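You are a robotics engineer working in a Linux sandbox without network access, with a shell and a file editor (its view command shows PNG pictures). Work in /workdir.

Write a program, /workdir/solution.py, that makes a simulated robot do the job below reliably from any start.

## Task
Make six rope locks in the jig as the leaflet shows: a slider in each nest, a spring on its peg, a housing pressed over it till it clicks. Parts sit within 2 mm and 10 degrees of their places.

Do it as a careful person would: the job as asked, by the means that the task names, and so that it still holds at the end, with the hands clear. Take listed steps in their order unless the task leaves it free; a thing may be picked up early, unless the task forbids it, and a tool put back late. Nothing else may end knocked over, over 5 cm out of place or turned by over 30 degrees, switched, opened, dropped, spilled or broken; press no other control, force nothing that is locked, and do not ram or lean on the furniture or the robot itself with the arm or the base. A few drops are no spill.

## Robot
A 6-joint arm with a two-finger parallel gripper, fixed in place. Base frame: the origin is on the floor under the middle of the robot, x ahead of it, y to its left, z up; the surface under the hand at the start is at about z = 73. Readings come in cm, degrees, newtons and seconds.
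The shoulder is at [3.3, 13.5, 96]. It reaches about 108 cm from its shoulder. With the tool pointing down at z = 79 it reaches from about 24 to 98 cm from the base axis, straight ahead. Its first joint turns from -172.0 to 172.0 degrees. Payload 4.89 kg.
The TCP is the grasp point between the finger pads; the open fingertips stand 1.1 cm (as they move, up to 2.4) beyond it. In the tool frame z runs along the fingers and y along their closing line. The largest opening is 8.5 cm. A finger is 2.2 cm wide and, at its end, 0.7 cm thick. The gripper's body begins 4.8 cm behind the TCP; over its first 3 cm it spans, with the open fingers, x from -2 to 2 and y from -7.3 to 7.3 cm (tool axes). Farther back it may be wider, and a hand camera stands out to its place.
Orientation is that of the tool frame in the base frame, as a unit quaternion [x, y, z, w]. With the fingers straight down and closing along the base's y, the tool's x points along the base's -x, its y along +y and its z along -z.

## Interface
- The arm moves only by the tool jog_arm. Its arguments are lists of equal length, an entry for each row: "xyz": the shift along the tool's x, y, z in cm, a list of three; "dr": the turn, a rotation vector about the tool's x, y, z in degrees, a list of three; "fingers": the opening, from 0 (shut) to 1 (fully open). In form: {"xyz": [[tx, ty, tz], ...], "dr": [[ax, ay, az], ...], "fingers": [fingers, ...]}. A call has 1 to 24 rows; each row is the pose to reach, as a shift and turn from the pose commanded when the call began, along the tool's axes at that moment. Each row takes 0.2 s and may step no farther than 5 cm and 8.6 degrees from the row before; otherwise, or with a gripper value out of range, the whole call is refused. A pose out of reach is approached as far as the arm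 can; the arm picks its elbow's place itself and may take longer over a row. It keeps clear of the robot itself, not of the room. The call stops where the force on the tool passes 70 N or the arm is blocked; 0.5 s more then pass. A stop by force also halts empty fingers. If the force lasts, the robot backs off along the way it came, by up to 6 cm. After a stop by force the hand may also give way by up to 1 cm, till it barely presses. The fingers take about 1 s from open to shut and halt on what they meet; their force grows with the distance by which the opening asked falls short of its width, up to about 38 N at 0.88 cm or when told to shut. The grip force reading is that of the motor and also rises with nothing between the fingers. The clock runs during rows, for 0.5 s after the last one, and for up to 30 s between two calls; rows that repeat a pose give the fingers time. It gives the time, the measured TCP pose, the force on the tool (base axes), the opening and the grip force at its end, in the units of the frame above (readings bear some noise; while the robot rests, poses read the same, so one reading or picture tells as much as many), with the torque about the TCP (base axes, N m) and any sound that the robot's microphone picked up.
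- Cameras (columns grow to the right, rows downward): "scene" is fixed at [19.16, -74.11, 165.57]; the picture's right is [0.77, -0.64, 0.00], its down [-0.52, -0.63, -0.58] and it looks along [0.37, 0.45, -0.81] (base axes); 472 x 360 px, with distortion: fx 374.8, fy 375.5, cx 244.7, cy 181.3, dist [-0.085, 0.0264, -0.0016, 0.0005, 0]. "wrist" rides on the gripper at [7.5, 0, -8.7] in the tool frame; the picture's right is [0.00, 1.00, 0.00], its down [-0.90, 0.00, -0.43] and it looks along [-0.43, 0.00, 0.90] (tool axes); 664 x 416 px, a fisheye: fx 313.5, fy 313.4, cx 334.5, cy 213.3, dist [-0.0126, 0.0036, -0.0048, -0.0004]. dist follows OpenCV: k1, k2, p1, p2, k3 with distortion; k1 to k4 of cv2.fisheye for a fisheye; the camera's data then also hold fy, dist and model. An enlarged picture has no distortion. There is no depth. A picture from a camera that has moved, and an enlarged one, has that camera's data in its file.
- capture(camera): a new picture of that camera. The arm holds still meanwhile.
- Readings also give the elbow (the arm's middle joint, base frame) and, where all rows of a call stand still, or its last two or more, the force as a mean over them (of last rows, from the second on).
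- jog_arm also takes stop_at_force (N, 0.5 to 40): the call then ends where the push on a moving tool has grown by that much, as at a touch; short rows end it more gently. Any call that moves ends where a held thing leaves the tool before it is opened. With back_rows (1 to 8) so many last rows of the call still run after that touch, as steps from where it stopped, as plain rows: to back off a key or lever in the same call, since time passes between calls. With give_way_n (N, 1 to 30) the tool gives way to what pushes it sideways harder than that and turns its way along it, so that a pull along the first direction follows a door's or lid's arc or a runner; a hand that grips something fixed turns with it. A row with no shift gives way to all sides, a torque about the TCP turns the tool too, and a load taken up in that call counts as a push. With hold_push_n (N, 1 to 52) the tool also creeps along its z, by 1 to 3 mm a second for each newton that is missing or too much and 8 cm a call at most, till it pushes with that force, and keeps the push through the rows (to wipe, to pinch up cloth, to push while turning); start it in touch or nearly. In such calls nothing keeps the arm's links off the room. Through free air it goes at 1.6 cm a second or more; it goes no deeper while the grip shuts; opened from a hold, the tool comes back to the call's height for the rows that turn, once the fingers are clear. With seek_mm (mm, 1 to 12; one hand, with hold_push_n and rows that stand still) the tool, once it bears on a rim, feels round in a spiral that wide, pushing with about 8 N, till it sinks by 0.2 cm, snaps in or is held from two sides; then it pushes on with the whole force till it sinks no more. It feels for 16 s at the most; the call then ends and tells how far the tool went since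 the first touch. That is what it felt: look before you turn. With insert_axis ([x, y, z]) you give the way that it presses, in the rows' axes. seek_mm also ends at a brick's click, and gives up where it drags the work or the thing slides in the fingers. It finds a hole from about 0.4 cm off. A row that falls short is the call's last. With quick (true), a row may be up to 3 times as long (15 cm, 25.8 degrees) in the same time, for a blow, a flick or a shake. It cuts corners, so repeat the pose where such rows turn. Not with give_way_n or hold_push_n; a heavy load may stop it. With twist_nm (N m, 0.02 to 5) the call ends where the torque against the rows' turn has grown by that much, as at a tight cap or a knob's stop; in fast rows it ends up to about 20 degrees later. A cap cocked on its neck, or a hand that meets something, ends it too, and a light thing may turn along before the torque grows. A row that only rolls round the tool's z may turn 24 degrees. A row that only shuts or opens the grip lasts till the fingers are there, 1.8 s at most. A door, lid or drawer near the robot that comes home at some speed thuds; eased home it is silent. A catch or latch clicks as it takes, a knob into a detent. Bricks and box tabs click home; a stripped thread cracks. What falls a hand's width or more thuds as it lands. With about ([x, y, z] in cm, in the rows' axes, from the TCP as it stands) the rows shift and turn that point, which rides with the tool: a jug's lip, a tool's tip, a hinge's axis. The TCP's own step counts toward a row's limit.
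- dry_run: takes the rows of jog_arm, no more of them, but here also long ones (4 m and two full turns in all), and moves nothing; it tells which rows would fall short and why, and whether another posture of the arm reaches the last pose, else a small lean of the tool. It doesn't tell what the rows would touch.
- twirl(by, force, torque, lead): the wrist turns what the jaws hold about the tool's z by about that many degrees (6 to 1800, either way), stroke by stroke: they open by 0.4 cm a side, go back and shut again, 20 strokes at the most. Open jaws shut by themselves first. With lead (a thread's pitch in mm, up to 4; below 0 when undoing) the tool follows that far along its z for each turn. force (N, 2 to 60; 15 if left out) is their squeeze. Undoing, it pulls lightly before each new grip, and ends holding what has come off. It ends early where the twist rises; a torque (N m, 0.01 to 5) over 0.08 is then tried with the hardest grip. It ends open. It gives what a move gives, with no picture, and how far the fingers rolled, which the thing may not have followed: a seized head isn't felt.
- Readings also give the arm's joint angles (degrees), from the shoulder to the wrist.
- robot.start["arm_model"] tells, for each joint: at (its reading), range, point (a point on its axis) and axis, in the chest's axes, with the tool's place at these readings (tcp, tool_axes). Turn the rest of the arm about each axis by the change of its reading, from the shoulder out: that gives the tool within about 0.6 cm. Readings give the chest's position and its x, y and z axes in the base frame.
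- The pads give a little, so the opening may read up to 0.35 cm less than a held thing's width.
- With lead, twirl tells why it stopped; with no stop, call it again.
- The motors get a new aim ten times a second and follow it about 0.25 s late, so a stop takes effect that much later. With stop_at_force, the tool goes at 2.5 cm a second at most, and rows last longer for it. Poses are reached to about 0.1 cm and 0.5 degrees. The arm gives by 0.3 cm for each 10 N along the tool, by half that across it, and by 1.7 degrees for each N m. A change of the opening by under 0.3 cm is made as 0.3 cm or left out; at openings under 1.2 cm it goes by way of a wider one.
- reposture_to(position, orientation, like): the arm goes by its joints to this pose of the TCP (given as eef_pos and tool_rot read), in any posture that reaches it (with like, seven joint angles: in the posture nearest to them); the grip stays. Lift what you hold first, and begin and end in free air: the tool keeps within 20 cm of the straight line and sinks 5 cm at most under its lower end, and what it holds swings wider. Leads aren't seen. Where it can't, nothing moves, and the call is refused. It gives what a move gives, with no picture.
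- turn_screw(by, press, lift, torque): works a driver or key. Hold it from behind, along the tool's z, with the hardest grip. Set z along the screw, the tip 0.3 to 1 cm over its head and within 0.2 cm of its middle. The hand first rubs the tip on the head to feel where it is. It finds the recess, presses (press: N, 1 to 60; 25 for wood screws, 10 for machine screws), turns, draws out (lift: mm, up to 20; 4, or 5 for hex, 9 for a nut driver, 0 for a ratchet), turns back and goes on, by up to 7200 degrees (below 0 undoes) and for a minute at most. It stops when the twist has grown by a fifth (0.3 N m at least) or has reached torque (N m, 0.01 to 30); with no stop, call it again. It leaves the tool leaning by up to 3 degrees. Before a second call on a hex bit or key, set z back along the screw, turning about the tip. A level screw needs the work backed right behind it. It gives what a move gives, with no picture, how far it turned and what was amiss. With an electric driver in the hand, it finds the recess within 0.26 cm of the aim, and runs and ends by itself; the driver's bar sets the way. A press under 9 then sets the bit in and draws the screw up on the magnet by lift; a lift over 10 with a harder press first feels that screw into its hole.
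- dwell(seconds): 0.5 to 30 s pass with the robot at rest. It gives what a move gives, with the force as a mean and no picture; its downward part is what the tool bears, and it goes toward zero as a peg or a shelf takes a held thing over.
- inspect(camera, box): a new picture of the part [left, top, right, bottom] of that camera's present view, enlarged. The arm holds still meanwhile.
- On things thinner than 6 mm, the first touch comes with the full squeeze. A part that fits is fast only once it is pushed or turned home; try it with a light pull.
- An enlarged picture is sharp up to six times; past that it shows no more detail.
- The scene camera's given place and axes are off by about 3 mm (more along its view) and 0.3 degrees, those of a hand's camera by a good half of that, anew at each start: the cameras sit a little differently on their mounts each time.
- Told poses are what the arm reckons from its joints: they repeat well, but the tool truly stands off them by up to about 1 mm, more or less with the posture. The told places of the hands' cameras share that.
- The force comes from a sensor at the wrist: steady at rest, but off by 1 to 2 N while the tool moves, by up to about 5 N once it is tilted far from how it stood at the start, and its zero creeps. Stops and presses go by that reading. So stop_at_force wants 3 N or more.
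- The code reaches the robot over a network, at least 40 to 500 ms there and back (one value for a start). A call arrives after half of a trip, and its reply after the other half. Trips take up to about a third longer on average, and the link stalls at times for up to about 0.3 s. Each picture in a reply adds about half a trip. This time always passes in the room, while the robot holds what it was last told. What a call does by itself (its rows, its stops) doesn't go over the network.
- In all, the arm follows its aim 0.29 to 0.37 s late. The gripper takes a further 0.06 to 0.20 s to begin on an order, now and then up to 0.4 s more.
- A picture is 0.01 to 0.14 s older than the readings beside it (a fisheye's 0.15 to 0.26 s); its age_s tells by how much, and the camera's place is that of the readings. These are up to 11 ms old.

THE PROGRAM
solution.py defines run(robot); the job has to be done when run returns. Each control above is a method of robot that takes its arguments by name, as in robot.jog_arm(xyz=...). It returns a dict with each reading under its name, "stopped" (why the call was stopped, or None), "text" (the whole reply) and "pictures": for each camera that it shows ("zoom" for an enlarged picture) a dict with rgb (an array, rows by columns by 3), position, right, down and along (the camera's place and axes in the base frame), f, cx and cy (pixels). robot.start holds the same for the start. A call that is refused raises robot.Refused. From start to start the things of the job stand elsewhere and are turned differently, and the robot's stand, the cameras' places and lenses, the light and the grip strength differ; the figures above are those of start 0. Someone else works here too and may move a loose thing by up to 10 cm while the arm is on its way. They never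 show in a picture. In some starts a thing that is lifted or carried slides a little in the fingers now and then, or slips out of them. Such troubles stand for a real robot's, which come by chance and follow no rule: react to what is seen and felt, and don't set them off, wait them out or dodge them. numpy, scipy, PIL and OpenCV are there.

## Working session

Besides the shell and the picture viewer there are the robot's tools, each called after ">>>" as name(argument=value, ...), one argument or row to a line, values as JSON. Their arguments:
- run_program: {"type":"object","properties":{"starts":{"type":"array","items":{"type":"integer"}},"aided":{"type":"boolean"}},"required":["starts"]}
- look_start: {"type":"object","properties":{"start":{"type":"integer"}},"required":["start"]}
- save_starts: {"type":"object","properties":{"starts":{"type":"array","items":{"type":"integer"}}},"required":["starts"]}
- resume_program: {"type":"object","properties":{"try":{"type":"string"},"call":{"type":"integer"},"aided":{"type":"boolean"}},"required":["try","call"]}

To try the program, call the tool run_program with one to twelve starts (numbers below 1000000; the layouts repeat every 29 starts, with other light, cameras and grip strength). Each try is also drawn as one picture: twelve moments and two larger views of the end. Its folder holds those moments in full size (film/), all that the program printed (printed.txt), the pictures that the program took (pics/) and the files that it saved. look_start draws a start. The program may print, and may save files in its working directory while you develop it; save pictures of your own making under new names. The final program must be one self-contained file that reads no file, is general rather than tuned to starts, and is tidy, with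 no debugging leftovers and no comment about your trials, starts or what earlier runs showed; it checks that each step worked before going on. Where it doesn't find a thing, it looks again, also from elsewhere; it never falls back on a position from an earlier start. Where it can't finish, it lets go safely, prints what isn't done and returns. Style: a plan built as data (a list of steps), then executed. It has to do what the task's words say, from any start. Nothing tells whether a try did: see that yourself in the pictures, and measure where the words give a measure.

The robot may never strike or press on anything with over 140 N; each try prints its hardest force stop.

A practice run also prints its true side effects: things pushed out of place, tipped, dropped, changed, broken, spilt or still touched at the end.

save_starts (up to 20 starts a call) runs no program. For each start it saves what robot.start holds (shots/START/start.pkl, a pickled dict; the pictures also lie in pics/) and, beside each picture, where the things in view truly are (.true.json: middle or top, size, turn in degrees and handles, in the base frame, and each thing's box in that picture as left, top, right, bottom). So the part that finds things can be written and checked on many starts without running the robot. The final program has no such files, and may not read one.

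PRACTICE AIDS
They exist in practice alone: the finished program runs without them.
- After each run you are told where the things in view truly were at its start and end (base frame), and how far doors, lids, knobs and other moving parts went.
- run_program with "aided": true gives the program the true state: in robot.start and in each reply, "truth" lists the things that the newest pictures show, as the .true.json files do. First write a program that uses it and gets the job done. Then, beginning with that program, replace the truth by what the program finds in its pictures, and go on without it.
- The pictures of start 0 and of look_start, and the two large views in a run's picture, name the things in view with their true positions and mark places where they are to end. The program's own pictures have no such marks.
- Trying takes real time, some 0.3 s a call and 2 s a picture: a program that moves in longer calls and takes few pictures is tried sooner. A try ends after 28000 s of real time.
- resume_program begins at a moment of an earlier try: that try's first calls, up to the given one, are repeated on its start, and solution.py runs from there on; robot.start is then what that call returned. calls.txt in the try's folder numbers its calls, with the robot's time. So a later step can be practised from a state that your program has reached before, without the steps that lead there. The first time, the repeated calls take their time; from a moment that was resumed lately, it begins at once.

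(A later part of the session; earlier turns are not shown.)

```bash
cd /workdir; cat src/00_head.py src/10_shapes.py
```

```text
"""Assemble six rope locks in the jig: sliders first, then springs, then housings.

Things are found by fitting outline models to pictures of the hand's camera. A part that
lies flat, leans or stands far off is first set down upright on a free spot of the table.
Lengths are in cm, angles in degrees, poses are 4 x 4 matrices in the base frame.
A part's own frame has x along its length, y up as it sits in the jig, z through its faces.
"""
import itertools
from dataclasses import dataclass
from functools import cached_property, lru_cache

import cv2
import numpy as np
from scipy.spatial.transform import Rotation

TABLE_GUESS = 73.0
UP = np.array([0.0, 0.0, 1.0])


class Setback(Exception):
    """An action did not work out; the step may be tried again."""


# ---------------------------------------------------------------- poses

def unit(v):
    v = np.asarray(v, float)
    return v / np.maximum(np.linalg.norm(v, axis=-1, keepdims=True), 1e-12)


def frame(axes=np.eye(3), origin=(0, 0, 0)):
    pose = np.eye(4)
    pose[:3, :3], pose[:3, 3] = axes, origin
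    return pose


def shift(x=0.0, y=0.0, z=0.0):
    return frame(origin=(x, y, z))


def turn(axis, degrees):
    axis = np.eye(3)["xyz".index(axis)] if isinstance(axis, str) else unit(axis)
    return frame(cv2.Rodrigues(axis * np.radians(degrees))[0])


def inverse(pose):
    return frame(pose[:3, :3].T, -pose[:3, :3].T @ pose[:3, 3])


def place(pose, points):
    return np.asarray(points, float) @ pose[:3, :3].T + pose[:3, 3]


def nudged(pose, step):
    """The pose shifted by step[:3] and turned by the rotation vector step[3:] about its origin."""
    return frame(cv2.Rodrigues(np.asarray(step[3:], float))[0] @ pose[:3, :3], pose[:3, 3] + step[:3])


def raised(pose, height):
    return shift(z=height) @ pose


def angle_between(a, b):
    return np.degrees(np.arccos(np.clip(unit(a) @ unit(b), -1, 1)))


def heading(v):
    return np.degrees(np.arctan2(v[1], v[0]))


def level(degrees):
    return np.array([np.cos(np.radians(degrees)), np.sin(np.radians(degrees)), 0.0])


def wrapped(degrees):
    return (degrees + 180) % 360 - 180


def gap(a, b):
    """Distance and angle between two poses."""
    cosine = (np.trace(a[:3, :3].T @ b[:3, :3]) - 1) / 2
    return np.linalg.norm(a[:3, 3] - b[:3, 3]), np.degrees(np.arccos(np.clip(cosine, -1, 1)))


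def blend(a, b, share):
    rotvec = Rotation.from_matrix(b[:3, :3] @ a[:3, :3].T).as_rotvec()
    return nudged(a, share * np.r_[b[:3, 3] - a[:3, 3], rotvec])


def apart(a, b):
    """Horizontal distance between two poses."""
    return np.linalg.norm(a[:2, 3] - b[:2, 3])


STANDING = turn("x", 90)


# ---------------------------------------------------------------- shapes

def arc(centre, radii, start, stop, power=2.0):
    angles = np.radians(np.linspace(start, stop, 40))
    c, s = np.cos(angles), np.sin(angles)
    return centre + np.c_[np.sign(c) * abs(c) ** (2 / power), np.sign(s) * abs(s) ** (2 / power)] * radii


def mirrored(right_half):
    return np.vstack([right_half, right_half[::-1] * [-1, 1]])


def rectangle(x, y, length, width):
    return np.array([[1, -1], [1, 1], [-1, 1], [-1, -1]]) * [length / 2, width / 2] + [x, y]


def circle(x, y, radius):
    return arc([x, y], radius, 0, 351)


class Slab:
    """An outline with holes, all counter-clockwise, drawn out along z from low to high."""
    CELL = 0.02

    def __init__(self, outline, low, high, holes=(), rounding=0.0, spacing=0.1, creases=()):
        self.outline, self.holes, self.creases = outline, holes, np.reshape(creases, (-1, 2))
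        self.low, self.high, self.rounding, self.spacing = low, high, rounding, spacing
        rims = [self._sample(loop) for loop in [outline] + [hole[::-1] for hole in holes]]
        self.rim, self.normal = (np.vstack([rim[k] for rim in rims]) for k in (0, 1))
        starts = np.cumsum([0] + [len(rim[0]) for rim in rims])
        self.following = np.concatenate([np.roll(np.arange(a, b), -1) for a, b in zip(starts, starts[1:])])
        self.in_hole = np.arange(len(self.rim)) >= starts[1]
        self.corner = outline.min(0) - 0.1
        self.solid = np.zeros(np.ceil((outline.max(0) + 0.1 - self.corner) / self.CELL).astype(int)[::-1], np.uint8)
        for loop, value in [(outline, 1)] + [(hole, 0) for hole in holes]:
            cv2.fillPoly(self.solid, [np.round((loop - self.corner) / self.CELL).astype(np.int32)], value)
        self.solid = cv2.erode(self.solid, np.ones((5, 5), np.uint8))

    def _sample(self, loop):
        closed = np.vstack([loop, loop[:1]])
        run = np.r_[0, np.cumsum(np.linalg.norm(np.diff(closed, axis=0), axis=1))]
        count = int(run[-1] / self.spacing)
        stations = (np.arange(count) + 0.5) * run[-1] / count

        def at(s):
            return np.c_[np.interp(s % run[-1], run, closed[:, 0]), np.interp(s % run[-1], run, closed[:, 1])]
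        tangent = unit(at(stations + 0.03) - at(stations - 0.03))
        return at(stations), np.c_[tangent[:, 1], -tangent[:, 0]]

    def _hidden(self, points, eye):
        rays = unit(eye - points)
        faces = np.where(rays[:, 2] > 0, self.high - self.rounding, self.low + self.rounding)
        to_face = (faces - points[:, 2]) / (rays[:, 2] + 1e-9)
        depth = np.clip(to_face, 0, 3.0)[:, None, None] * np.linspace(0.12, 1, 8)[:, None]
        cells = ((points[:, None, :2] + depth * rays[:, None, :2] - self.corner) / self.CELL).astype(int)
        cells = np.clip(cells, 0, np.array(self.solid.shape[::-1]) - 1)
        return self.solid[cells[..., 1], cells[..., 0]].any(1) & (to_face > 0.01)

    def edges(self, eye):
        """Silhouette points seen from the eye and, for each, the direction away from the material."""
        r, count = self.rounding, len(self.rim)
        core = np.c_[self.rim - r * self.normal, np.zeros(count)]
        normal = np.c_[self.normal, np.zeros(count)]
        tangent = np.c_[-normal[:, 1], normal[:, 0], np.zeros(count)]
        wall_seen = np.sum(normal * (eye - core), 1) > 0
        points, tangents, away = [], [], []
        for side, z in ((1, self.high - r), (-1, self.low + r)):
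            chosen = wall_seen != (side * (eye[2] - z) > 0)
            points.append(core[chosen] + z * UP)
            tangents.append(tangent[chosen])
            away.append(normal[chosen] + side * UP)
        turning = np.flatnonzero(wall_seen != wall_seen[self.following])
        smooth = np.sum(normal[turning] * normal[self.following[turning]], 1) > 0.9
        turning = turning[smooth & ~self.in_hole[turning]]
        for z in np.arange(self.low + r + 0.05, self.high - r, self.spacing):
            points.append(core[turning] + z * UP)
            tangents.append(np.tile(UP, (len(turning), 1)))
            away.append(normal[turning])
            outward = unit(np.c_[-np.sign(self.creases[:, 0]), np.sign(self.creases[:, 1]), 0 * self.creases[:, 0]])
            points.append(np.c_[self.creases, np.full(len(outward), z)] - r * outward)
            tangents.append(np.tile(UP, (len(outward), 1)))
            away.append(outward)
        points, tangents, away = np.vstack(points), np.vstack(tangents), np.vstack(away)
        across = unit(np.cross(tangents, eye - points))
        across *= np.sign(np.sum(across * away, 1))[:, None]
        points = points + r * across
        length = np.linalg.norm(np.cross(tangents, unit(eye - points)), axis=1)
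        shown = ~self._hidden(points, eye) & (length > 0.4)
        return points[shown], across[shown]

    def corners(self):
        return np.vstack([np.c_[self.outline, np.full(len(self.outline), z)] for z in (self.low, self.high)])

    def cloud(self):
        """Points all over the faces and the outer wall."""
        face = np.argwhere(self.solid[::5, ::5])[:, ::-1] * 5 * self.CELL + self.corner
        wall = self.rim[~self.in_hole]
        layers = np.linspace(self.low, self.high, int((self.high - self.low) / 0.1) + 2)
        return np.vstack([np.c_[face, np.full(len(face), z)] for z in (self.low, self.high)]
                         + [np.c_[wall, np.full(len(wall), z)] for z in layers])


class Shape:
    """A thing made of slabs: those in `seen` are fitted to pictures, all of them are obstacles."""

    def __init__(self, name, seen, unseen=(), axes=np.eye(4)):
        self.name, self.seen, self.slabs, self.axes = name, list(seen), list(seen) + list(unseen), axes
        self.hull = place(axes, np.vstack([slab.corners() for slab in self.slabs]))
        self.cloud = place(axes, np.vstack([slab.cloud() for slab in self.slabs]))
        self.half = self.hull.max(0)

    def edges(self, eye):
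        found = [slab.edges(eye @ self.axes[:3, :3]) for slab in self.seen]
        return (place(self.axes, np.vstack([f[k] for f in found])) for k in (0, 1))

    def bottom(self, pose):
        return place(pose, self.hull)[:, 2].min()


def frames_on_board(spots, outer, inner, low, high):
    return [Slab(rectangle(x, y, *outer), low, high, [rectangle(x, y, *inner)], spacing=0.15) for x, y in spots]


def rack(name, outer, inner):
    spots = itertools.product((-3.1, 3.1), (-5.6, 0, 5.6))
    board = Slab(rectangle(0, 0, 13.2, 16.4), 0, 1.2, spacing=0.3)
    return Shape(name, [board] + frames_on_board(spots, outer, inner, 1.2, 1.8))


SLOT_FLOOR = 0.11
SLIDER = Shape("slider", [Slab(
    mirrored(np.vstack([arc([0.9, -0.4], 0.9, -90, 0), arc([0.69, 0.19], 1.11, 0, 90),
                        [[0.365, 1.3], [0.365, SLOT_FLOOR]]])),
    -0.33, 0.33, [circle(x, 0.05, 0.395) for x in (-0.96, 0.96)], rounding=0.05,
    creases=[(-0.38, 1.285), (0.38, 1.285)])])
HOUSING = Shape("housing", [Slab(
    mirrored(np.vstack([np.maximum(arc([0, -0.02], [2.1, 1.45], -90, 0, 2.7), [0, -1.42]),
                        arc([0, -0.02], [2.1, 1.44], 0, 90, 2.7)])),
    -0.555, 0.555, [circle(x, -0.395, 0.393) for x in (-0.96, 0.96)]
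    + [rectangle(x, -0.325, 0.17, 0.79) for x in (-0.3, 0.3)], rounding=0.07)])
SPRING = Shape("spring", [Slab(circle(0, 0, 0.3), -1.05, 1.05)], axes=turn("x", -90))

PLATE, NEST_TOP = 1.0, 1.8
NESTS = [(x, y) for y in (2.8, -2.8) for x in (6.4, 0.0, -6.4)]
BOLTS = list(itertools.product((-11.05, 11.05), (-4.45, 4.45)))
NEST_WALLS = Shape("nests", [Slab(rectangle(x, y, 4.49, 1.53), PLATE, NEST_TOP) for x, y in NESTS])
JIG = Shape("jig", NEST_WALLS.seen + [Slab(rectangle(0, 0, 24.65, 11.65), 0, PLATE, spacing=0.2)],
            [Slab(circle(x, y, 0.66), PLATE, PLATE + 0.6) for x, y in BOLTS])
RACKS = [rack("housing rack", (5.0, 1.9), (4.35, 1.27)), rack("slider rack", (4.4, 1.4), (3.75, 0.76))]
PEG_BAR = Shape("peg bar", [Slab(rectangle(0, 0, 4.8, 20.4), 0, 1.0, spacing=0.3)],
                [Slab(circle(0, y, 0.16), 1.0, 1.9) for y in np.arange(-2.5, 3) * 3.26])

LEAFLET = Shape("leaflet", [Slab(rectangle(0, 14.85, 42, 29.7), -0.3, 0, spacing=0.4)], axes=turn("x", 63.3))
LETTERING = np.c_[rectangle(0, -5.0, 7.4, 0.9), np.full(4, PLATE)]
```

```bash
cd /workdir; cat src/20_vision.py
```

```text
# ---------------------------------------------------------------- pictures

def camera_pose(picture):
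    axes = np.column_stack([picture[k] for k in ("right", "down", "along")])
    u, _, vt = np.linalg.svd(axes)
    return frame(u @ vt, picture["position"])


def sample(image, pixels):
    pixels = np.ascontiguousarray(pixels, np.float32)
    values = cv2.remap(image, pixels.reshape(len(pixels), -1, 2), None, cv2.INTER_LINEAR,
                       borderMode=cv2.BORDER_REPLICATE)
    return values.reshape(pixels.shape[:-1] + image.shape[2:])


class View:
    """An enlarged picture with its camera; `free` is False where the hand hides the room."""

    def __init__(self, picture, correction=np.eye(4), tool=np.eye(4), blinds=()):
        self.told, self.tool = camera_pose(picture), tool
        self.pose = self.told @ correction
        self.focal, self.centre = picture["f"], np.array([picture["cx"], picture["cy"]])
        self.image = cv2.GaussianBlur(picture["rgb"].astype(np.float32), (0, 0), 0.8)
        self.free = np.ones(self.image.shape[:2], np.uint8)
        self.free[:3], self.free[-3:], self.free[:, :3], self.free[:, -3:] = 0, 0, 0, 0
        for corners in blinds:
            self.paint(self.free, corners, 0)

    @property
    def eye(self):
        return self.pose[:3, 3]

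    def project(self, points):
        local = (np.asarray(points) - self.eye) @ self.pose[:3, :3]
        return self.centre + self.focal * local[..., :2] / np.maximum(local[..., 2:], 0.5)

    def cast(self, pixels, height):
        """The points at that height which the pixels show."""
        pixels = np.asarray(pixels, float)
        rays = np.concatenate([(pixels - self.centre) / self.focal, np.ones_like(pixels[..., :1])], -1)
        rays = rays @ self.pose[:3, :3].T
        return self.eye + rays * (height - self.eye[2]) / np.minimum(rays[..., 2:], -0.1)

    def scale(self, point):
        """Pixels for each cm at that point."""
        return self.focal / max((point - self.eye) @ self.pose[:3, 2], 1.0)

    def paint(self, mask, points, value, grow=0):
        hull = cv2.convexHull(np.round(np.clip(self.project(points), -9999, 9999)).astype(np.int32))
        cv2.fillConvexPoly(mask, hull, value)
        if grow >= 1:
            cv2.polylines(mask, [hull], True, value, int(2 * grow))

    def shows(self, points, mask=None):
        pixels = np.clip(np.round(self.project(points)).astype(int), 0, np.array(self.free.shape[::-1]) - 1)
        return (self.free if mask is None else mask)[pixels[..., 1], pixels[..., 0]] > 0

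    @cached_property
    def busy(self):
        """From 0 where the picture is plain to 1 at edges and fine texture."""
        shade = np.log(self.image.mean(2) + 20)
        slope = np.hypot(cv2.Sobel(shade, cv2.CV_32F, 1, 0), cv2.Sobel(shade, cv2.CV_32F, 0, 1)) / 8
        floor = 2 * np.median(slope)
        return np.clip((slope - floor) / max(0.02, 1.5 * floor), 0, 1)

    def outline(self, shape, pose):
        """The shape's silhouette points in the base frame, with their outward directions."""
        points, away = shape.edges(place(inverse(pose), self.eye))
        return place(pose, points), away @ pose[:3, :3].T


# ---------------------------------------------------------------- coarse search

class EdgeMap:
    """How strongly a view shows edges of each direction, on a grid in a level plane."""
    DIRECTIONS = 8

    def __init__(self, view, height, cell, mask=None, reach=55.0):
        self.view, self.height, self.cell = view, height, cell
        rows, columns = view.free.shape
        footprint = view.cast([[0, 0], [columns, 0], [0, rows], [columns, rows]], height)[:, :2]
        middle = view.cast([columns / 2, rows / 2], height)
        self.corner = np.maximum(footprint.min(0), middle[:2] - reach)
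        size = np.ceil((np.minimum(footprint.max(0), middle[:2] + reach) - self.corner) / cell).astype(int)
        x, y = np.meshgrid(*(self.corner[k] + (np.arange(2 * size[k]) - 0.5) * cell / 2 for k in (0, 1)))
        points = np.dstack([x, y, np.full_like(x, height)])
        blur = max(0.3, 0.2 * cell * view.scale(middle))
        colour = np.log(sample(cv2.GaussianBlur(view.image, (0, 0), blur), view.project(points)) + 20)
        shown = cv2.erode(view.shows(points, mask).astype(np.uint8), np.ones((3, 3), np.uint8)) > 0
        gx, gy = (cv2.Sobel(colour, cv2.CV_32F, *d, scale=1 / 8) for d in ((1, 0), (0, 1)))
        xx, yy, xy = (gx * gx).mean(2), (gy * gy).mean(2), (gx * gy).mean(2)
        power = np.sqrt((xx - yy) ** 2 + 4 * xy ** 2) + 1e-12
        floor = np.median(np.sqrt(power[shown])) if shown.any() else 0.0
        strength = np.clip((np.sqrt(power) - 2 * floor) / max(0.03, 4 * floor), 0, 1) * shown
        self.maps = np.empty((self.DIRECTIONS, size[1], size[0]), np.float32)
        for k in range(self.DIRECTIONS):
            double = 2 * np.pi * k / self.DIRECTIONS
            agree = ((xx - yy) * np.cos(double) + 2 * xy * np.sin(double)) / power
            response = np.where(shown, strength * np.clip(2.5 * agree - 1.2, 0, 1), 0.25).astype(np.float32)
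            response = cv2.dilate(response, np.ones((3, 3), np.uint8))
            self.maps[k] = cv2.resize(response, tuple(size), interpolation=cv2.INTER_AREA)
        self.maps -= 0.6 * self.maps.min(0)

    def _flat(self, points):
        eye = self.view.eye
        return (eye + (points - eye) * (self.height - eye[2]) / (points[..., 2:] - eye[2]))[..., :2]

    def match(self, shape, pose, span, most=90):
        """The best score of the shape within a level shift of `span`, and its pose there."""
        points, away = self.view.outline(shape, pose)
        stride = len(points) // most + 1
        points, away = points[::stride], away[::stride]
        flat = self._flat(points)
        tangent = self._flat(points + 0.01 * np.cross(away, unit(self.view.eye - points))) - flat
        kinds = np.round(np.arctan2(tangent[:, 0], -tangent[:, 1]) / np.pi * self.DIRECTIONS).astype(int)
        cells = np.round((flat - self.corner) / self.cell).astype(int)
        reach = int(np.ceil(span / self.cell))
        low, high = cells.min(0) - reach, cells.max(0) + reach + 1
        window = self._window(low, high)
        patches = np.lib.stride_tricks.sliding_window_view(window, (2 * reach + 1,) * 2, axis=(1, 2))
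        cells -= low + reach
        scores = patches[kinds % self.DIRECTIONS, cells[:, 1], cells[:, 0]].mean(0)
        row, column = np.unravel_index(scores.argmax(), scores.shape)
        stretch = self.cell * (self.view.eye[2] - pose[2, 3]) / (self.view.eye[2] - self.height)
        return scores[row, column], shift((column - reach) * stretch, (row - reach) * stretch) @ pose

    def _window(self, low, high):
        size = np.array(self.maps.shape[:0:-1])
        if (low >= 0).all() and (high <= size).all():
            return self.maps[:, low[1]:high[1], low[0]:high[0]]
        window = np.full((self.DIRECTIONS, *(high - low)[::-1]), 0.1, np.float32)
        a, b = np.maximum(low, 0), np.minimum(high, size)
        if (b > a).all():
            window[:, a[1] - low[1]:b[1] - low[1], a[0] - low[0]:b[0] - low[0]] = self.maps[:, a[1]:b[1], a[0]:b[0]]
        return window


# ---------------------------------------------------------------- fine fit

@dataclass
class Contacts:
    """Silhouette points of a model beside the edges that a picture shows near them."""
    points: np.ndarray
    normals: np.ndarray
    targets: np.ndarray
    weights: np.ndarray
    share: float


def find_edges(view, shape, pose, reach):
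    """Look across the shape's silhouette, up to `reach` cm each way, for an edge in the picture."""
    points, away = view.outline(shape, pose)
    shown = view.shows(points + reach * away) & view.shows(points - reach * away)
    share = shown.mean() if len(shown) else 0.0
    if shown.sum() < 6:
        return Contacts(np.zeros((0, 3)), np.zeros((0, 2)), np.zeros((0, 2)), np.zeros(0), share)
    points, away = points[shown], away[shown]
    pixels = view.project(points)
    tangents = unit(view.project(points + 0.01 * np.cross(away, unit(view.eye - points))) - pixels)
    normals = np.c_[tangents[:, 1], -tangents[:, 0]]
    normals *= np.sign(np.sum(normals * (view.project(points + 0.01 * away) - pixels), 1))[:, None]
    scale = view.scale(pose[:3, 3])
    half = int(max(2.5, reach * scale)) + 2
    steps, sideways = np.arange(-half, half + 1), np.array([-1, 0, 1]) * max(1.0, 0.025 * scale)
    strips = sample(view.image, pixels[:, None, None] + steps[:, None, None] * normals[:, None, None]
                    + sideways[:, None] * tangents[:, None, None])
    profile = strips.mean(2)
    slope = np.sqrt(((profile[:, 2:] - profile[:, :-2]) ** 2).mean(2)) / 2
    slant = np.sqrt(((strips[:, 1:-1, 2] - strips[:, 1:-1, 0]) ** 2).mean(2)) / (2 * sideways[2])
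    contrast = np.maximum(slope - 1.5 * slant, 0) / (profile[:, 1:-1].mean(2) + 20)
    peaks = (slope[:, 1:-1] >= slope[:, :-2]) & (slope[:, 1:-1] > slope[:, 2:])
    merit = peaks * np.sqrt(contrast[:, 1:-1]) * (1 - 0.5 * (steps[2:-2] / half) ** 2)
    rows, best = np.arange(len(points)), merit.argmax(1) + 1
    before, peak, after = (slope[rows, best + k] for k in (-1, 0, 1))
    offsets = steps[best + 1] + np.clip(0.5 * (before - after) / np.minimum(before - 2 * peak + after, -1e-6), -1, 1)
    weights = np.clip((contrast[rows, best] - 0.004) / 0.014, 0, 1) * (merit.max(1) > 0)
    return Contacts(points, normals, pixels + offsets[:, None] * normals, weights, share)


def residuals(view, contacts, origin):
    """Edge offsets in cm and their derivatives by a shift and a turn about the origin."""
    local = (contacts.points - view.eye) @ view.pose[:3, :3]
    offsets = np.sum((contacts.targets - view.project(contacts.points)) * contacts.normals, 1)
    along = -np.sum(contacts.normals * local[:, :2], 1) / local[:, 2]
    by_shift = np.c_[contacts.normals, along] @ view.pose[:3, :3].T
    return offsets * local[:, 2] / view.focal, np.c_[by_shift, np.cross(contacts.points - origin, by_shift)]


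def trust(contacts, offsets, width):
    return contacts.weights / (1 + (offsets / width) ** 2) ** 2


def slack(sideways, height, lean, yaw):
    """How far a fit may stray from its first guess, as a weight matrix."""
    return np.diag(1 / np.r_[sideways, sideways, height, np.radians([lean, lean, yaw])] ** 2)


@dataclass
class Fit:
    pose: np.ndarray
    score: float
    share: float


def fit(views, shape, guess, prior, reaches=(0.2, 0.12, 0.06, 0.04)):
    """Refine a pose by the edges in the views; the score is the part of the silhouette that they bear out."""
    step, noise = np.zeros(6), 0.04
    for reach in reaches:
        pose = nudged(guess, step)
        found = [(view, find_edges(view, shape, pose, reach)) for view in views]
        parts = [residuals(view, contacts, pose[:3, 3]) + (contacts.weights,) for view, contacts in found]
        offsets, slopes, weights = (np.concatenate([p[k] for p in parts]) for k in range(3))
        change = np.zeros(6)
        for width in (reach, 0.6 * reach, 0.4 * reach):
            weight = weights / (1 + ((offsets - slopes @ change) / width) ** 2) ** 2 / noise ** 2
            change = np.linalg.solve(slopes.T * weight @ slopes + prior, slopes.T * weight @ offsets - prior @ step)
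        step += change
    borne = weights / (1 + ((offsets - slopes @ change) / 0.035) ** 4)
    return Fit(nudged(guess, step), borne.mean() if len(borne) else 0.0, np.mean([c.share for _, c in found]))


def find_coil(view, pose, span, mask):
    """The spring shows as a busy patch on a plain ground; its best place within `span` at the pose's height."""
    scale = view.scale(pose[:3, 3])
    outline = cv2.convexHull(view.project(place(pose, SPRING.hull)).astype(np.float32))[:, 0]
    rim, reach = int(0.1 * scale) + 8, int(span * scale) + 1
    corner = np.floor(outline.min(0)).astype(int) - rim
    size = np.ceil(outline.max(0)).astype(int) + rim - corner
    if not view.shows(pose[:3, 3] + [[0, 0, 0], pose[:3, 1], -pose[:3, 1]]).any():
        return Fit(pose, 0.0, 0.0)
    outside = np.ones(size[::-1], np.uint8)
    cv2.fillConvexPoly(outside, np.round((outline - corner) * 16).astype(np.int32), 0, shift=4)
    distance = cv2.distanceTransform(outside, cv2.DIST_L2, 3)
    move = np.float32([[1, 0, reach - corner[0]], [0, 1, reach - corner[1]]])
    valid, busy = (cv2.warpAffine(image, move, tuple(size + 2 * reach)) for image in
                   (mask.astype(np.float32), cv2.dilate(view.busy, np.ones((3, 3))) * mask))
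    means = []
    for kernel, doubt, guess in ((distance <= 2, 0.25, 0.3), ((distance > 3) & (distance < rim - 1), 0.1, 0.5)):
        kernel = kernel.astype(np.float32) / kernel.sum()
        seen, total = (cv2.matchTemplate(image, kernel, cv2.TM_CCORR) for image in (valid, busy))
        means.append((total + doubt * guess * (1 - seen)) / (seen + doubt * (1 - seen)))
    scores = cv2.GaussianBlur(means[0] - means[1], (0, 0), 1.0)
    row, column = np.unravel_index(scores.argmax(), scores.shape)
    centre = view.cast(view.project(pose[:3, 3]) + [column - reach, row - reach], pose[2, 3])
    found = frame(pose[:3, :3], centre)
    return Fit(found, scores[row, column], view.shows(place(found, SPRING.cloud[::7])).mean())


def calibrate(views, jig):
    """Fit the jig's pose and the camera's true seat on the hand to views from several sides."""
    jig, seen = shift(*jig[:3, 3]) @ turn("z", heading(jig[:3, 0])), []
    for view in views:
        view.pose = view.told
        rough = EdgeMap(view, jig[2, 3] + NEST_TOP, 0.08).match(NEST_WALLS, jig, 1.5, 300)[1]
        seen.append(fit([view], NEST_WALLS, rough, slack(1, 0.5, 0.1, 2), (0.2, 0.15, 0.1, 0.06)).pose)
    correction, step = np.eye(4), np.zeros(12)
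    prior = np.diag(1 / np.r_[5, 5, 5, 0.001, 0.001, 0.2, 0.25, 0.25, 0.25, 0.004, 0.004, 0.004] ** 2)
    for reach in (None, None, 0.1, 0.06, 0.06):
        pose = nudged(jig, step[:6])
        normal, right = prior.copy(), -prior @ step
        for view, apparent in zip(views, seen):
            if reach is None:
                view.pose = view.told
                contacts = find_edges(view, NEST_WALLS, apparent, 0.06)
                contacts.points = place(pose @ inverse(apparent), contacts.points)
            view.pose = view.told @ correction
            if reach is not None:
                contacts = find_edges(view, NEST_WALLS, pose, reach)
            offsets, by_jig = residuals(view, contacts, pose[:3, 3])
            by_eye = -residuals(view, contacts, view.eye)[1]
            slopes = np.c_[by_jig, by_eye[:, :3] @ view.pose[:3, :3], by_eye[:, 3:] @ view.pose[:3, :3]]
            weight = trust(contacts, offsets, reach or 9.0) / 0.15 ** 2
            normal += slopes.T * weight @ slopes
            right += slopes.T * weight @ offsets
        step += np.linalg.solve(normal, right)
        correction = nudged(np.eye(4), step[6:])
    for view in views:
        view.pose = view.told @ correction
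    return nudged(jig, step[:6]), correction
```

```bash
cd /workdir; cat src/30_arm.py src/40_bench.py
```

```text
# ---------------------------------------------------------------- the arm

FULL_OPENING = 8.53


def tip_length(opening):
    """How far the fingertips stand beyond the TCP; the fingers swing on links."""
    return 2.46 - 5.7 + np.sqrt(5.7 ** 2 - (opening / 2 - 0.6) ** 2)


def finger_boxes(opening):
    """The fingers as boxes (low corner, high corner) in the tool frame."""
    tip, inner = tip_length(opening), opening / 2
    right = [((-1.1, inner, tip - 3.8), (1.1, inner + 0.8, tip)),
             ((-1.1, inner + 0.5, tip - 3.8), (1.1, inner + 1.4, tip - 1.2)),
             ((-2.0, inner + 0.5, tip - 6.2), (2.0, inner + 3.2, tip - 3.7)),
             ((-2.0, 0.9, -8.0), (2.0, min(7.3, inner + 5.4), tip - 4.9))]
    return right + [((lo[0], -hi[1], lo[2]), (hi[0], -lo[1], hi[2])) for lo, hi in right]


BODY_BOXES = [((-3.8, -3.8, -17.0), (3.8, 3.8, -7.8)), ((-6.2, -2.2, -15.0), (-3.8, 2.2, -9.0))]


def box_points(low, high, spacing):
    axes = [np.linspace(a, b, int(np.ceil((b - a) / spacing)) + 1) for a, b in zip(low, high)]
    points = np.stack(np.meshgrid(*axes), -1).reshape(-1, 3)
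    return points[(np.isclose(points, low) | np.isclose(points, high)).any(1)]


class Kinematics:
    """Reach and posture of the arm, from the joint axes that the robot reports.

    A posture is (first joint, reach of the wrist, TCP height, wrist pitch, wrist swing, tool roll).
    """
    ROLL_LIMIT = 170.0

    def __init__(self, start):
        model = start["arm_model"]
        point, axis = np.array(model["point"]) + start["chest position"], np.array(model["axis"])
        tcp = np.array(model["tcp"]) + start["chest position"]
        side = axis[1]

        def in_plane(v):
            return np.linalg.norm(v - (v @ side) * side)
        self.base = np.r_[point[0][:2], point[1][2]]
        self.offset = (point[5] - self.base) @ side
        self.span = in_plane(point[3] - point[1]) + in_plane(point[4] - point[3])
        self.hand = abs((tcp - point[5]) @ axis[6])
        self.link = abs((tcp - point[5]) @ axis[5])

    def posture(self, pose):
        x, z = pose[:3, 0], pose[:3, 2]
        centre = pose[:3, 3] - self.hand * z - self.base
        first = heading(centre) - np.degrees(np.arcsin(min(1.0, self.offset / np.linalg.norm(centre[:2]))))
        out, side = level(first), level(first + 90)
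        link = unit(np.cross(z, side))
        return np.array([first, (centre - self.link * link) @ out, pose[2, 3],
                         np.degrees(np.arctan2(link[2], link @ out)), np.degrees(np.arcsin(np.clip(z @ side, -1, 1))),
                         np.degrees(np.arctan2(np.cross(-link, x) @ z, -link @ x))])

    def pose(self, posture):
        first, reach, height, pitch, swing, roll = posture
        axes = (turn("z", first) @ turn("y", -pitch) @ turn("x", swing) @ turn("y", 180))[:3, :3]
        origin = self.base + reach * level(first) + self.offset * level(first + 90) + axes @ [-self.link, 0, self.hand]
        return frame(axes @ turn("z", roll)[:3, :3], np.r_[origin[:2], height])

    def wrist(self, pose):
        """The middles of the three wrist housings."""
        z = pose[:3, 2]
        side = level(self.posture(pose)[0] + 90)
        centre = pose[:3, 3] - self.hand * z
        knuckle = centre - self.link * unit(np.cross(z, side))
        return np.array([centre, knuckle, knuckle - self.offset * side])

    def spare(self, pose):
        """How much farther the arm could stretch; negative where it cannot take the pose."""
        _, reach, _, _, swing, roll = self.posture(pose)
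        if abs(roll) > self.ROLL_LIMIT or abs(swing) > 70 or reach < 16:
            return -1.0
        return self.span - 0.25 - np.hypot(reach, self.wrist(pose)[1][2] - self.base[2])

    def sweep(self, start, goal):
        """Poses along a way from start to goal that the joints can follow."""
        a, b = self.posture(start), self.posture(goal)
        count = int(max(gap(start, goal)[0] / 3, abs(b - a)[[0, 3, 4, 5]].max() / 6)) + 1
        return [self.pose(a + (b - a) * k / count) for k in range(1, count)] + [goal]


class Arm:
    """Moves the tool to poses in the base frame and takes pictures with the hand's camera."""

    def __init__(self, robot):
        self.robot, self.kinematics = robot, Kinematics(robot.start)
        self.heard = ""
        self._read(robot.start)
        self.aim, self.opening = self.pose, FULL_OPENING
        self.lens = robot.start["pictures"]["wrist"]
        self.mount = inverse(self.pose) @ camera_pose(self.lens)
        self.correction = np.eye(4)

    def _read(self, reply):
        self.reply = reply
        self.pose = frame(Rotation.from_quat(reply["tool_rot"]).as_matrix(), reply["eef_pos"])
        self.width, self.force = reply["grip_width"], np.array(reply["contact_force"])
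        self.heard += reply["text"].lower()

    def _send(self, poses, openings, **options):
        """Run the rows; the reason why they were cut short, or None."""
        steps = [inverse(self.aim) @ pose for pose in poses]
        self._read(self.robot.jog_arm(
            xyz=[step[:3, 3].tolist() for step in steps],
            dr=[Rotation.from_matrix(step[:3, :3]).as_rotvec(degrees=True).tolist() for step in steps],
            fingers=[float(np.clip(opening / FULL_OPENING, 0, 1)) for opening in openings], **options))
        self.opening = openings[-1]
        distance, angle = gap(poses[-1], self.pose)
        if self.reply["stopped"]:
            self.aim = self.pose
        elif np.linalg.norm(self.force) > 4:
            self.aim = poses[-1]
        else:
            self.aim = blend(poses[-1], self.pose, 0.25 if distance < 0.2 and angle < 0.8 else 1.0)
        return self.reply["stopped"]

    def follow(self, poses, opening=None, pace=4.0, **options):
        """Go through the poses at `pace` cm a row at most, then rest; tells why it stopped short."""
        rows, last = [], self.aim
        for pose in poses:
            distance, angle = gap(last, pose)
            count = int(max(distance / pace, angle / 7.5)) + 1
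            rows += [blend(last, pose, k / count) for k in range(1, count + 1)]
            last = pose
        rows.append(last)
        opening = self.opening if opening is None else opening
        for chunk in np.array_split(np.array(rows), (len(rows) + 21) // 22):
            stopped = self._send(list(chunk), [opening] * len(chunk), **options)
            if stopped:
                return stopped
        return None

    def grip(self, opening):
        self._send([self.aim], [opening])

    def look(self, point, half, blinds=()):
        """A picture of what lies within `half` cm of the point."""
        camera, lens = self.pose @ self.mount, self.lens
        local = place(inverse(camera), point)
        angle = np.arctan2(np.linalg.norm(local[:2]), local[2])
        bent = angle * (1 + sum(k * angle ** (2 * n + 2) for n, k in enumerate(lens["dist"])))
        middle = np.array([lens["cx"], lens["cy"]]) + lens["f"] * bent * unit(local[:2])
        radius = lens["f"] * np.arctan2(half, np.linalg.norm(local))
        size = lens["rgb"].shape[1::-1]
        box = np.r_[np.clip(middle - radius, 0, np.array(size) - 20), np.clip(middle + radius, 20, size)]
        picture = self.robot.inspect(camera="wrist", box=[int(v) for v in box])["pictures"]["zoom"]
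        tool = camera_pose(picture) @ inverse(self.mount)
        fingers = [place(tool, box_points(np.array(low) - 0.03, np.array(high) + 0.03, 99))
                   for low, high in finger_boxes(self.width)]
        return View(picture, self.correction, tool, fingers + list(blinds))



# ---------------------------------------------------------------- what is on the table

FLAT, UPSIDE_DOWN = np.eye(4), turn("x", -90)
LEVELS = (0.0, PLATE, 1.2, NEST_TOP)


def turned(attitude, period, step):
    return [turn("z", yaw) @ attitude for yaw in range(0, period, step)]


RESTING = turned(STANDING, 180, 10) + turned(FLAT, 360, 10) + turned(UPSIDE_DOWN, 180, 10)
LEANING = [pose for lean in (25, 50) for way in range(0, 360, 45)
           for pose in turned(turn(level(way), lean), 360, 15)]
COIL_RESTING = [STANDING] + turned(FLAT, 180, 12)


@dataclass(eq=False)
class Part:
    shape: Shape
    pose: np.ndarray
    score: float = 1.0
    nest: int = None
    setbacks: int = 0

    @property
    def centre(self):
        return self.pose[:3, 3]

    @property
    def upright(self):
        return angle_between(self.pose[:3, 1], UP) < 6


class Bench:
    """The jig, the other fixtures and the parts, with a map of their heights over the table."""
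    CELL, CORNER, SIZE = 0.1, np.array([-80.0, -60.0]), np.array([1600, 1100])
    BACK, BACK_HEIGHT = 25.5, 17.0

    def __init__(self, jig):
        self.jig, self.table, self.to_jig = jig, jig[2, 3], inverse(jig)
        self.fixtures, self.parts = [], []
        self.ground = np.zeros(self.SIZE[::-1], np.float32)
        self.ground[int((self.BACK - self.CORNER[1]) / self.CELL):] = self.BACK_HEIGHT
        self.add_fixture(JIG, jig)

    # ---- heights

    def _cells(self, points):
        local = place(self.to_jig, points)
        cells = np.clip(((local[..., :2] - self.CORNER) / self.CELL).astype(int), 1, self.SIZE - 2)
        return cells[..., 1], cells[..., 0], local[..., 2]

    def _stamp(self, heights, shape, pose):
        rows, columns, z = self._cells(place(pose, shape.cloud))
        for down, across in itertools.product((-1, 0, 1), repeat=2):
            np.maximum.at(heights, (rows + down, columns + across), z.astype(np.float32))

    def add_fixture(self, shape, pose):
        self.fixtures.append((shape, pose))
        self._stamp(self.ground, shape, pose)

    def heights(self, without=()):
        heights = self.ground.copy()
        for part in self.parts:
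            if part not in without:
                self._stamp(heights, part.shape, part.pose)
        return heights

    def clearance(self, heights, points):
        """How far each point is above what lies under it."""
        rows, columns, z = self._cells(points)
        return z - heights[rows, columns]

    def loose(self, shape=None):
        return [part for part in self.parts if part.nest is None and shape in (None, part.shape)]

    def seated(self, shape, nest):
        return next((part for part in self.parts if part.shape is shape and part.nest == nest), None)

    def settle(self, eye, shape, pose):
        """Slide a pose along the line of sight to the level on which the part can rest."""
        ray = (pose[:3, 3] - eye) / (eye[2] - pose[2, 3])
        options = [shift(*ray * (shape.bottom(pose) - self.table - height)) @ pose for height in LEVELS]
        core = shape.cloud[::9] * (1 - 0.25 / shape.half)

        def unlikely(option):
            underneath = self.clearance(self.ground, np.r_[option[:2, 3], shape.bottom(option)])
            return (self.clearance(self.ground, place(option, core)) < 0).mean() * 10 + (underneath > 0.1)
        return min(options, key=unlikely)

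    # ---- fixtures

    def find_fixtures(self, views):
        maps = [EdgeMap(view, self.table + 1.2, 0.25) for view in views]
        searches = [(LEAFLET, (0, 16), 10, 12), (RACKS[0], (-22, 0), 12, 30), (RACKS[1], (22, 0), 12, 30),
                    (PEG_BAR, (35, 0), 12, 30)]
        for shape, spot, span, swing in searches:
            usual = self.jig @ shift(*spot)
            near = [edges for edges in maps if edges.view.shows(place(usual, shape.hull)).mean() > 0.2]
            matches = [edges.match(shape, usual @ turn("z", yaw), span, 150)
                       for edges in near for yaw in np.linspace(-swing, swing, 21)]
            if matches:
                found = fit(views, shape, max(matches, key=lambda m: m[0])[1], slack(1, 0.001, 0.001, 3),
                            (0.5, 0.3, 0.15, 0.1))
                print(shape.name,round(max(m[0] for m in matches),2),round(found.score,2),place(self.to_jig,found.pose[:3,3]).round(1)) #DEV
                if found.score > 0.3:
                    self.add_fixture(shape, found.pose)

    def unexplained(self, view, parts):
        """A mask of the picture without the fixtures' edges, the parts and what stands at the back."""
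        mask, grow = view.free.copy(), 2 + 0.08 * view.scale(view.cast(np.array(view.free.shape) / 2, self.table))
        for shape, pose in self.fixtures:
            for slab in shape.slabs:
                corners = place(pose @ shape.axes, slab.corners())
                if shape is LEAFLET or np.ptp(slab.outline, axis=0).max() < 6:
                    view.paint(mask, corners, 0, grow)
                else:
                    for k in range(4):
                        view.paint(mask, corners[[k, (k + 1) % 4, k + 4, (k + 1) % 4 + 4]], 0, grow)
        view.paint(mask, place(self.jig, LETTERING), 0, grow)
        for part in parts:
            view.paint(mask, place(part.pose, part.shape.hull), 0, grow + 1)
        pixels = np.dstack(np.meshgrid(*(np.arange(n) for n in mask.shape[::-1])))
        mask[place(self.to_jig, view.cast(pixels, self.table + 2))[..., 1] > self.BACK - 1] = 0
        return mask

    # ---- parts

    def polish(self, view, shape, pose):
        """Fit a slider or housing freely, and as resting squarely on a level; the better of the two."""
        free = fit([view], shape, pose, slack(1, 0.5, 12, 10), (0.25, 0.2, 0.12, 0.08, 0.05))
        axis = max([s * free.pose[:3, k] for k in (1, 2) for s in (1, -1)], key=lambda v: v[2])
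        if angle_between(axis, UP) > 15:
            return free
        square = frame(turn(np.cross(axis, UP), angle_between(axis, UP))[:3, :3] @ free.pose[:3, :3], free.pose[:3, 3])
        resting = fit([view], shape, self.settle(view.eye, shape, square), slack(1, 0.001, 0.001, 5), (0.15, 0.08, 0.05))
        return resting if resting.score > free.score - 0.07 else free

    def _match_solid(self, edges, spot, attitudes):
        matches = []
        for shape, attitude in itertools.product((SLIDER, HOUSING), attitudes):
            pose = shift(*spot) @ attitude
            matches.append(edges.match(shape, pose, 1.5) + (shape,))
        matches.sort(key=lambda m: -m[0])
        fits = [(self.polish(edges.view, shape, pose), shape, score) for score, pose, shape in matches[:4] if score > 0.42]
        return max(fits, key=lambda f: f[0].score + 0.5 * f[2], default=None)

    def _match_coil(self, view, spot, span, mask):
        fits = [find_coil(view, self.settle(view.eye, SPRING, shift(*spot) @ attitude), span, mask)
                for attitude in COIL_RESTING]
        best = max(fits, key=lambda f: f.score + 0.08 * (f is fits[0]))
        return Fit(self.settle(view.eye, SPRING, best.pose), best.score, best.share)

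    def _candidates(self, view, mask, size, least):
        """Busy spots of the picture, busiest first; the caller may blank more of the mask meanwhile."""
        radius = size * view.scale(view.cast(np.array(view.free.shape) / 2, self.table))
        tried = np.ones_like(mask)
        for _ in range(25):
            small = cv2.resize(view.busy * mask, None, fx=0.25, fy=0.25, interpolation=cv2.INTER_AREA)
            density = cv2.resize(cv2.GaussianBlur(small, (0, 0), radius / 4), mask.shape[::-1]) * tried
            row, column = np.unravel_index(density.argmax(), density.shape)
            if density[row, column] < least:
                return
            cv2.circle(tried, (int(column), int(row)), int(1.8 * radius), 0, -1)
            yield view.cast([column, row], self.table + 1.3)

    def refit(self, part, view, span=0.8):
        """Find a known part again near its place; tells whether the picture bears it out."""
        mask = self.unexplained(view, [other for other in self.parts if other is not part])
        if part.shape is SPRING:
            found = self._match_coil(view, part.centre, span, mask)
            good = found.score > 0.45
        else:
            edges = EdgeMap(view, part.centre[2], 0.1, mask)
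            found = self.polish(view, part.shape, edges.match(part.shape, part.pose, span)[1])
            good = found.score > 0.65
        if good:
            part.pose, part.score = found.pose, found.score
        return good

    def study(self, view, forget=False):
        """Add the parts that the picture shows; with `forget`, drop the loose ones that are gone."""
        for part in self.loose():
            if forget and view.shows(place(part.pose, part.shape.hull)).all() and not self.refit(part, view):
                self.parts.remove(part)
        mask = self.unexplained(view, self.parts)
        edges = EdgeMap(view, self.table + 1.3, 0.1, mask)

        def accept(shape, found):
            if found.share > 0.9 and all(apart(found.pose, part.pose) > 0.7 for part in self.parts):
                self.parts.append(Part(shape, found.pose, found.score))
            view.paint(mask, place(found.pose, shape.hull), 0, 3 + 0.1 * view.scale(found.pose[:3, 3]))

        for spot in self._candidates(view, mask, 0.9, 0.13):
            best = self._match_solid(edges, spot, RESTING)
            if best and best[0].score < 0.8:
                best = max(best, self._match_solid(edges, spot, LEANING) or best, key=lambda f: f[0].score)
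            if best and best[0].score > 0.68:
                accept(best[1], best[0])
            LOG.append(('solid',spot,best)) #DEV
        for spot in self._candidates(view, mask, 0.3, 0.3):
            found = self._match_coil(view, spot, 0.7, mask)
            if found.score > 0.55:
                accept(SPRING, found)
            LOG.append(('coil',spot,found)) #DEV
LOG=[] #DEV
```

```bash
cd /workdir; cat dev/det.py dev/rep.py dev/hooks.py; cat solution.py; cat dev/ex.py
```

```text
import sys,time; sys.path.insert(0,'/workdir/dev')
from rep import *
import sol
from mont import mont
np.set_printoptions(precision=2,suppress=True,linewidth=200)
COL={'slider':(0,0,255),'housing':(0,255,0),'spring':(0,255,255)}
def truth_of(log,s):
    T=dict(log['truth'])
    import json
    for f in glob.glob(f'/workdir/shots/{s}/pics/*.true.json')+glob.glob(f'/workdir/shots/{s}/*.true.json'):
        d=json.load(open(f)); d=d if isinstance(d,list) else d.get('things',[])
        for t in d: T[(t['name'],tuple(t['centre']))]=t
    return [t for k,t in T.items() if k[0].startswith('rope lock') and 'leaflet' not in k[0]]
def one(s,run='017',show=False):
    log,jig,V=survey(s,run); t0=time.time()
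    B=Bench(jig); B.find_fixtures(V[:1]+V[6:]); t1=time.time()
    ims=[]
    for v in V[6:]:
        sol.LOG.clear(); B.study(v)
        im=draw(v,[(p.shape,p.pose,COL[p.shape.name],f'{p.score:.2f}') for p in B.parts]+[(sh,po,(255,0,255)) for sh,po in B.fixtures])
        for kind,spot,r in sol.LOG:
            x,y=v.project(spot).astype(int); sc=r.score if kind=='coil' else (r[0].score if r else 0)
            if sc<(0.55 if kind=='coil' else 0.68): cv2.putText(im,f'{kind[0]}{sc:.2f}',(int(x),int(y)),0,0.45,(255,255,255),1)
        ims.append(im)
    T=truth_of(log,s); out=[]
    for t in T:
        c=[p for p in B.parts if p.shape.name in t['name']]
        p=min(c,key=lambda p:np.linalg.norm(p.centre-t['centre'])) if c else None
        e=np.linalg.norm(p.centre-t['centre']) if p else 99
        tilt=angle_between(p.pose[:3,1],UP) if p else 0
        if e>0.3 or abs(min(tilt,180-tilt)-min(t['tilt'],180-t['tilt']))>6: out.append(f"   BAD {t['name'][10:]} {place(B.to_jig,t['centre']).round(1)} tilt {t['tilt']} e={e:.2f} "+(f"{(p.centre-t['centre']).round(1)} tilt {tilt:.0f} sc {p.score:.2f}" if e<3 else ''))
    for p in B.parts:
        if min(np.linalg.norm(p.centre-t['centre']) for t in T if p.shape.name in t['name'] or 1)>1: out.append(f'   extra {p.shape.name} {place(B.to_jig,p.centre).round(1)} {p.score:.2f}')
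    print(s,[len(B.loose(x)) for x in (SLIDER,SPRING,HOUSING)],len(T),f'{t1-t0:.0f}s {time.time()-t1:.0f}s','min',[round(float(min([p.score for p in B.loose(x)],default=0)),2) for x in (SLIDER,SPRING,HOUSING)]); print('\n'.join(out))
    mont(ims[:10],f'/tmp/det{s}.png',5,400); pickle.dump(ims,open(f'/tmp/det{s}.pkl','wb'))
    pickle.dump((jig,[(sh.name,po) for sh,po in B.fixtures],[(p.shape.name,p.pose) for p in B.parts]),open(f'/tmp/bench{s}.pkl','wb'))
if __name__=='__main__':
    for s in sys.argv[1:]: one(int(s))
import sys,glob,pickle,numpy as np,cv2
sys.path.insert(0,'/workdir/dev')
from sol import *
import off
def loadrun(d):
    log=pickle.load(open(d+'/log.pkl','rb'))
    files=sorted(glob.glob(d+'/pics/*_zoom.png'),key=lambda f:int(f.split('/')[-1].split('_')[0]))
    return log,files
def mkview(log,files,i,corr=None):
    e=log['views'][i]; pic=off.load(files[i])
    v=View(pic,e['corr'] if corr is None else corr,e['tool'])
    v.free=np.unpackbits(e['free'])[:v.free.size].reshape(v.free.shape)
    v.rgb=pic['rgb']
    return v
def draw(v,items,scale=1):
    im=np.ascontiguousarray(v.rgb[:,:,::-1]); im=cv2.resize(im,None,fx=scale,fy=scale,interpolation=cv2.INTER_CUBIC)
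    for it in items:
        shape,pose=it[:2]; col=it[2] if len(it)>2 else (0,0,255)
        p,_=v.outline(shape,pose)
        for x,y in (v.project(p)+0.5)*scale-0.5:
            if 0<=x<im.shape[1]-1 and 0<=y<im.shape[0]-1: im[int(round(y)),int(round(x))]=col
        if len(it)>3:
            x,y=v.project(pose[:3,3])*scale; cv2.putText(im,it[3],(int(x)+10,int(y)-10),0,0.45,col,1)
    return im
def survey(s,run='017'):
    """calibrated views of a data run"""
    log,files=loadrun(f'/workdir/runs/{run}_start{s}')
    fn=f'/workdir/dev/cal{run}_{s}.pkl'
    import os
    if not os.path.exists(fn):
        jig=log['notes']['jig']; jig=shift(*jig[:3,3])@turn('z',heading(jig[:3,0]))
        pickle.dump(calibrate([mkview(log,files,i,np.eye(4)) for i in range(1,6)],jig),open(fn,'wb'))
    jig,corr=pickle.load(open(fn,'rb'))
    return log,jig,[mkview(log,files,i,corr) for i in range(len(files))]
import pickle, time, numpy as np
import sol
LOG=dict(views=[],truth={},notes={})
def install():
    orig=sol.Arm.look
    def look(self,point,half,blinds=(),**k):
        v=orig(self,point,half,blinds,**k)
        import inspect
        LOG['views'].append(dict(tag=inspect.stack()[1].function,tool=v.tool,width=self.width,corr=self.correction.copy(),point=np.array(point),free=np.packbits(v.free)))
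        return v
    sol.Arm.look=look
def note_truth(r):
    for t in r.get('truth',[]) or []: LOG['truth'][(t['name'],tuple(t['centre']))]=t
def save(): pickle.dump(LOG,open('log.pkl','wb'))
class Spy:
    def __init__(s,robot): s._r=robot; s.start=robot.start; s.Refused=robot.Refused; note_truth(robot.start); s.n=0
    def __getattr__(s,k):
        f=getattr(s._r,k)
        def g(**a):
            r=f(**a); s.n+=1; note_truth(r); s.last=r; return r
        return g
import sys,time; sys.path.insert(0,'/workdir/dev')
from sol import *
import hooks; hooks.install()
def view_pose(arm,point,dist,facing,slant=25.0,tilts=(0,-10,-20,-30)):
    """tool pose whose camera sees point at dist, `slant` deg off the vertical, looking along `facing`"""
    for tilt in tilts:
        R=(turn('z',facing)@turn('y',180+tilt))
        ray=level(facing)*np.sin(np.radians(slant-tilt))-UP*np.cos(np.radians(slant-tilt))
        T=frame(R[:3,:3],point-ray*dist-R[:3,:3]@arm.mount[:3,3])
        if arm.kinematics.spare(T)>0.5: return T
def run(robot):
    robot=hooks.Spy(robot); t0=time.time()
    arm=Arm(robot); K=arm.kinematics
    def go(T):
        s=arm.follow(K.sweep(arm.aim,T)+[T])
        if s: print('STOP',s)
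    sc=robot.start['pictures']['scene']
    hit=sc['position']+sc['along']*(73-sc['position'][2])/sc['along'][2]
    az=heading(hit-K.base)
    go(view_pose(arm,hit,52,az,18))
    v=arm.look(hit,34)
    em=EdgeMap(v,74.4,0.25)
    s,jig=max((em.match(JIG,shift(hit[0],hit[1],73)@turn('z',az-90+y),22,200) for y in range(-90,90,2)),key=lambda m:m[0])
    f=fit([v],JIG,jig,slack(1,0.01,0.1,5),(0.5,0.3,0.2)); jig=f.pose
    print('jig',round(s,2),round(f.score,2),jig[:3,3].round(2),heading(jig[:3,0]).round(1),time.time()-t0)
    c=jig[:3,3]+[0,0,1.4]; az=heading(c-K.base); views=[]
    for d,sl,ti in ((0,12,0),(80,12,0),(-80,12,0),(-150,12,0),(0,12,-25)):
        T=view_pose(arm,c,24,az+d,sl,(ti,))
        if T is None: print('skip',d); continue
        go(T); views.append(arm.look(c,9.5))
    jig,corr=calibrate(views,jig); arm.correction=corr
    print('cal',jig[:3,3].round(2),heading(jig[:3,0]).round(2),corr[:3,3].round(2),Rotation.from_matrix(corr[:3,:3]).as_rotvec(degrees=True).round(2))
    print([round(fit([v],NEST_WALLS,jig,slack(.01,.01,0.01,.01),(0.06,)).score,2) for v in views])
    hooks.LOG['notes']['jig']=jig; hooks.LOG['notes']['corr']=corr
    for j,vv in enumerate((8,-13)):
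        for uu in (-36,-18,0,18,36)[::1-2*j]:
            P=place(jig,[uu,vv,1]); T=view_pose(arm,P,37,heading(P-K.base),20)
            if T is None: print('skip',uu,vv); continue
            go(T); arm.look(P,14)
    for uu in (-27,0,27):
        P=place(jig,[uu,-31,1]); T=view_pose(arm,P,37,heading(P-K.base),10)
        if T is None or K.posture(T)[1]<22: continue
        go(T); arm.look(P,14)
    print('t',round(time.time()-t0),len(hooks.LOG['truth']))
    hooks.save()
import sys,time,pickle,os; sys.path.insert(0,'/workdir/dev')
from sol import *
import hooks
np.set_printoptions(precision=2,suppress=True,linewidth=200)
def setup(robot,s):
    hooks.install()
    robot=hooks.Spy(robot)
    st=pickle.load(open(f'/workdir/shots/{s}/start.pkl','rb'))
    now=robot.start; robot.start=st
    arm=Arm(robot)
    if 'eef_pos' in now:
        arm._read(now); arm.aim=arm.pose; arm.opening=arm.width
    jig,corr=pickle.load(open(f'/workdir/dev/cal{s}.pkl','rb')); arm.correction=corr
    return robot,arm,jig
def go(arm,T,**k):
    s=arm.follow(arm.kinematics.sweep(arm.aim,T)+[T],**k)
    if s: print('STOP',s)
def down(p,xh):
    return frame((turn('z',xh+180)@turn('y',180))[:3,:3],p)
def best(arm,Ts): 
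    return min(Ts,key=lambda T:abs(arm.kinematics.posture(T)[5]))
def over(arm,p,xh,h):
    T=down(p,xh); T[:3,3]=np.array(p)+UP*h-T[:3,:3]@(arm.mount@arm.correction)[:3,3]; return T
def settle(arm,T,tol=0.02,n=4):
    for i in range(n):
        e=T[:3,3]-arm.pose[:3,3]
        if np.linalg.norm(e[:2])<tol: break
        arm._send([shift(*e)@arm.aim]*2,[arm.opening]*2)
    return i,(T[:3,3]-arm.pose[:3,3])
def rel(A,B):
    D=inverse(A)@B
    return D[:3,3].round(3),Rotation.from_matrix(D[:3,:3]).as_rotvec(degrees=True).round(1)
def truth(arm,name,p):
    c=[t for t in arm.robot.last.get('truth',[]) if name in t['name']]
    if not c: return None
    t=min(c,key=lambda t:np.linalg.norm(np.array(t['centre'])-p)); return t['centre'],t['yaw'],t['tilt']
```

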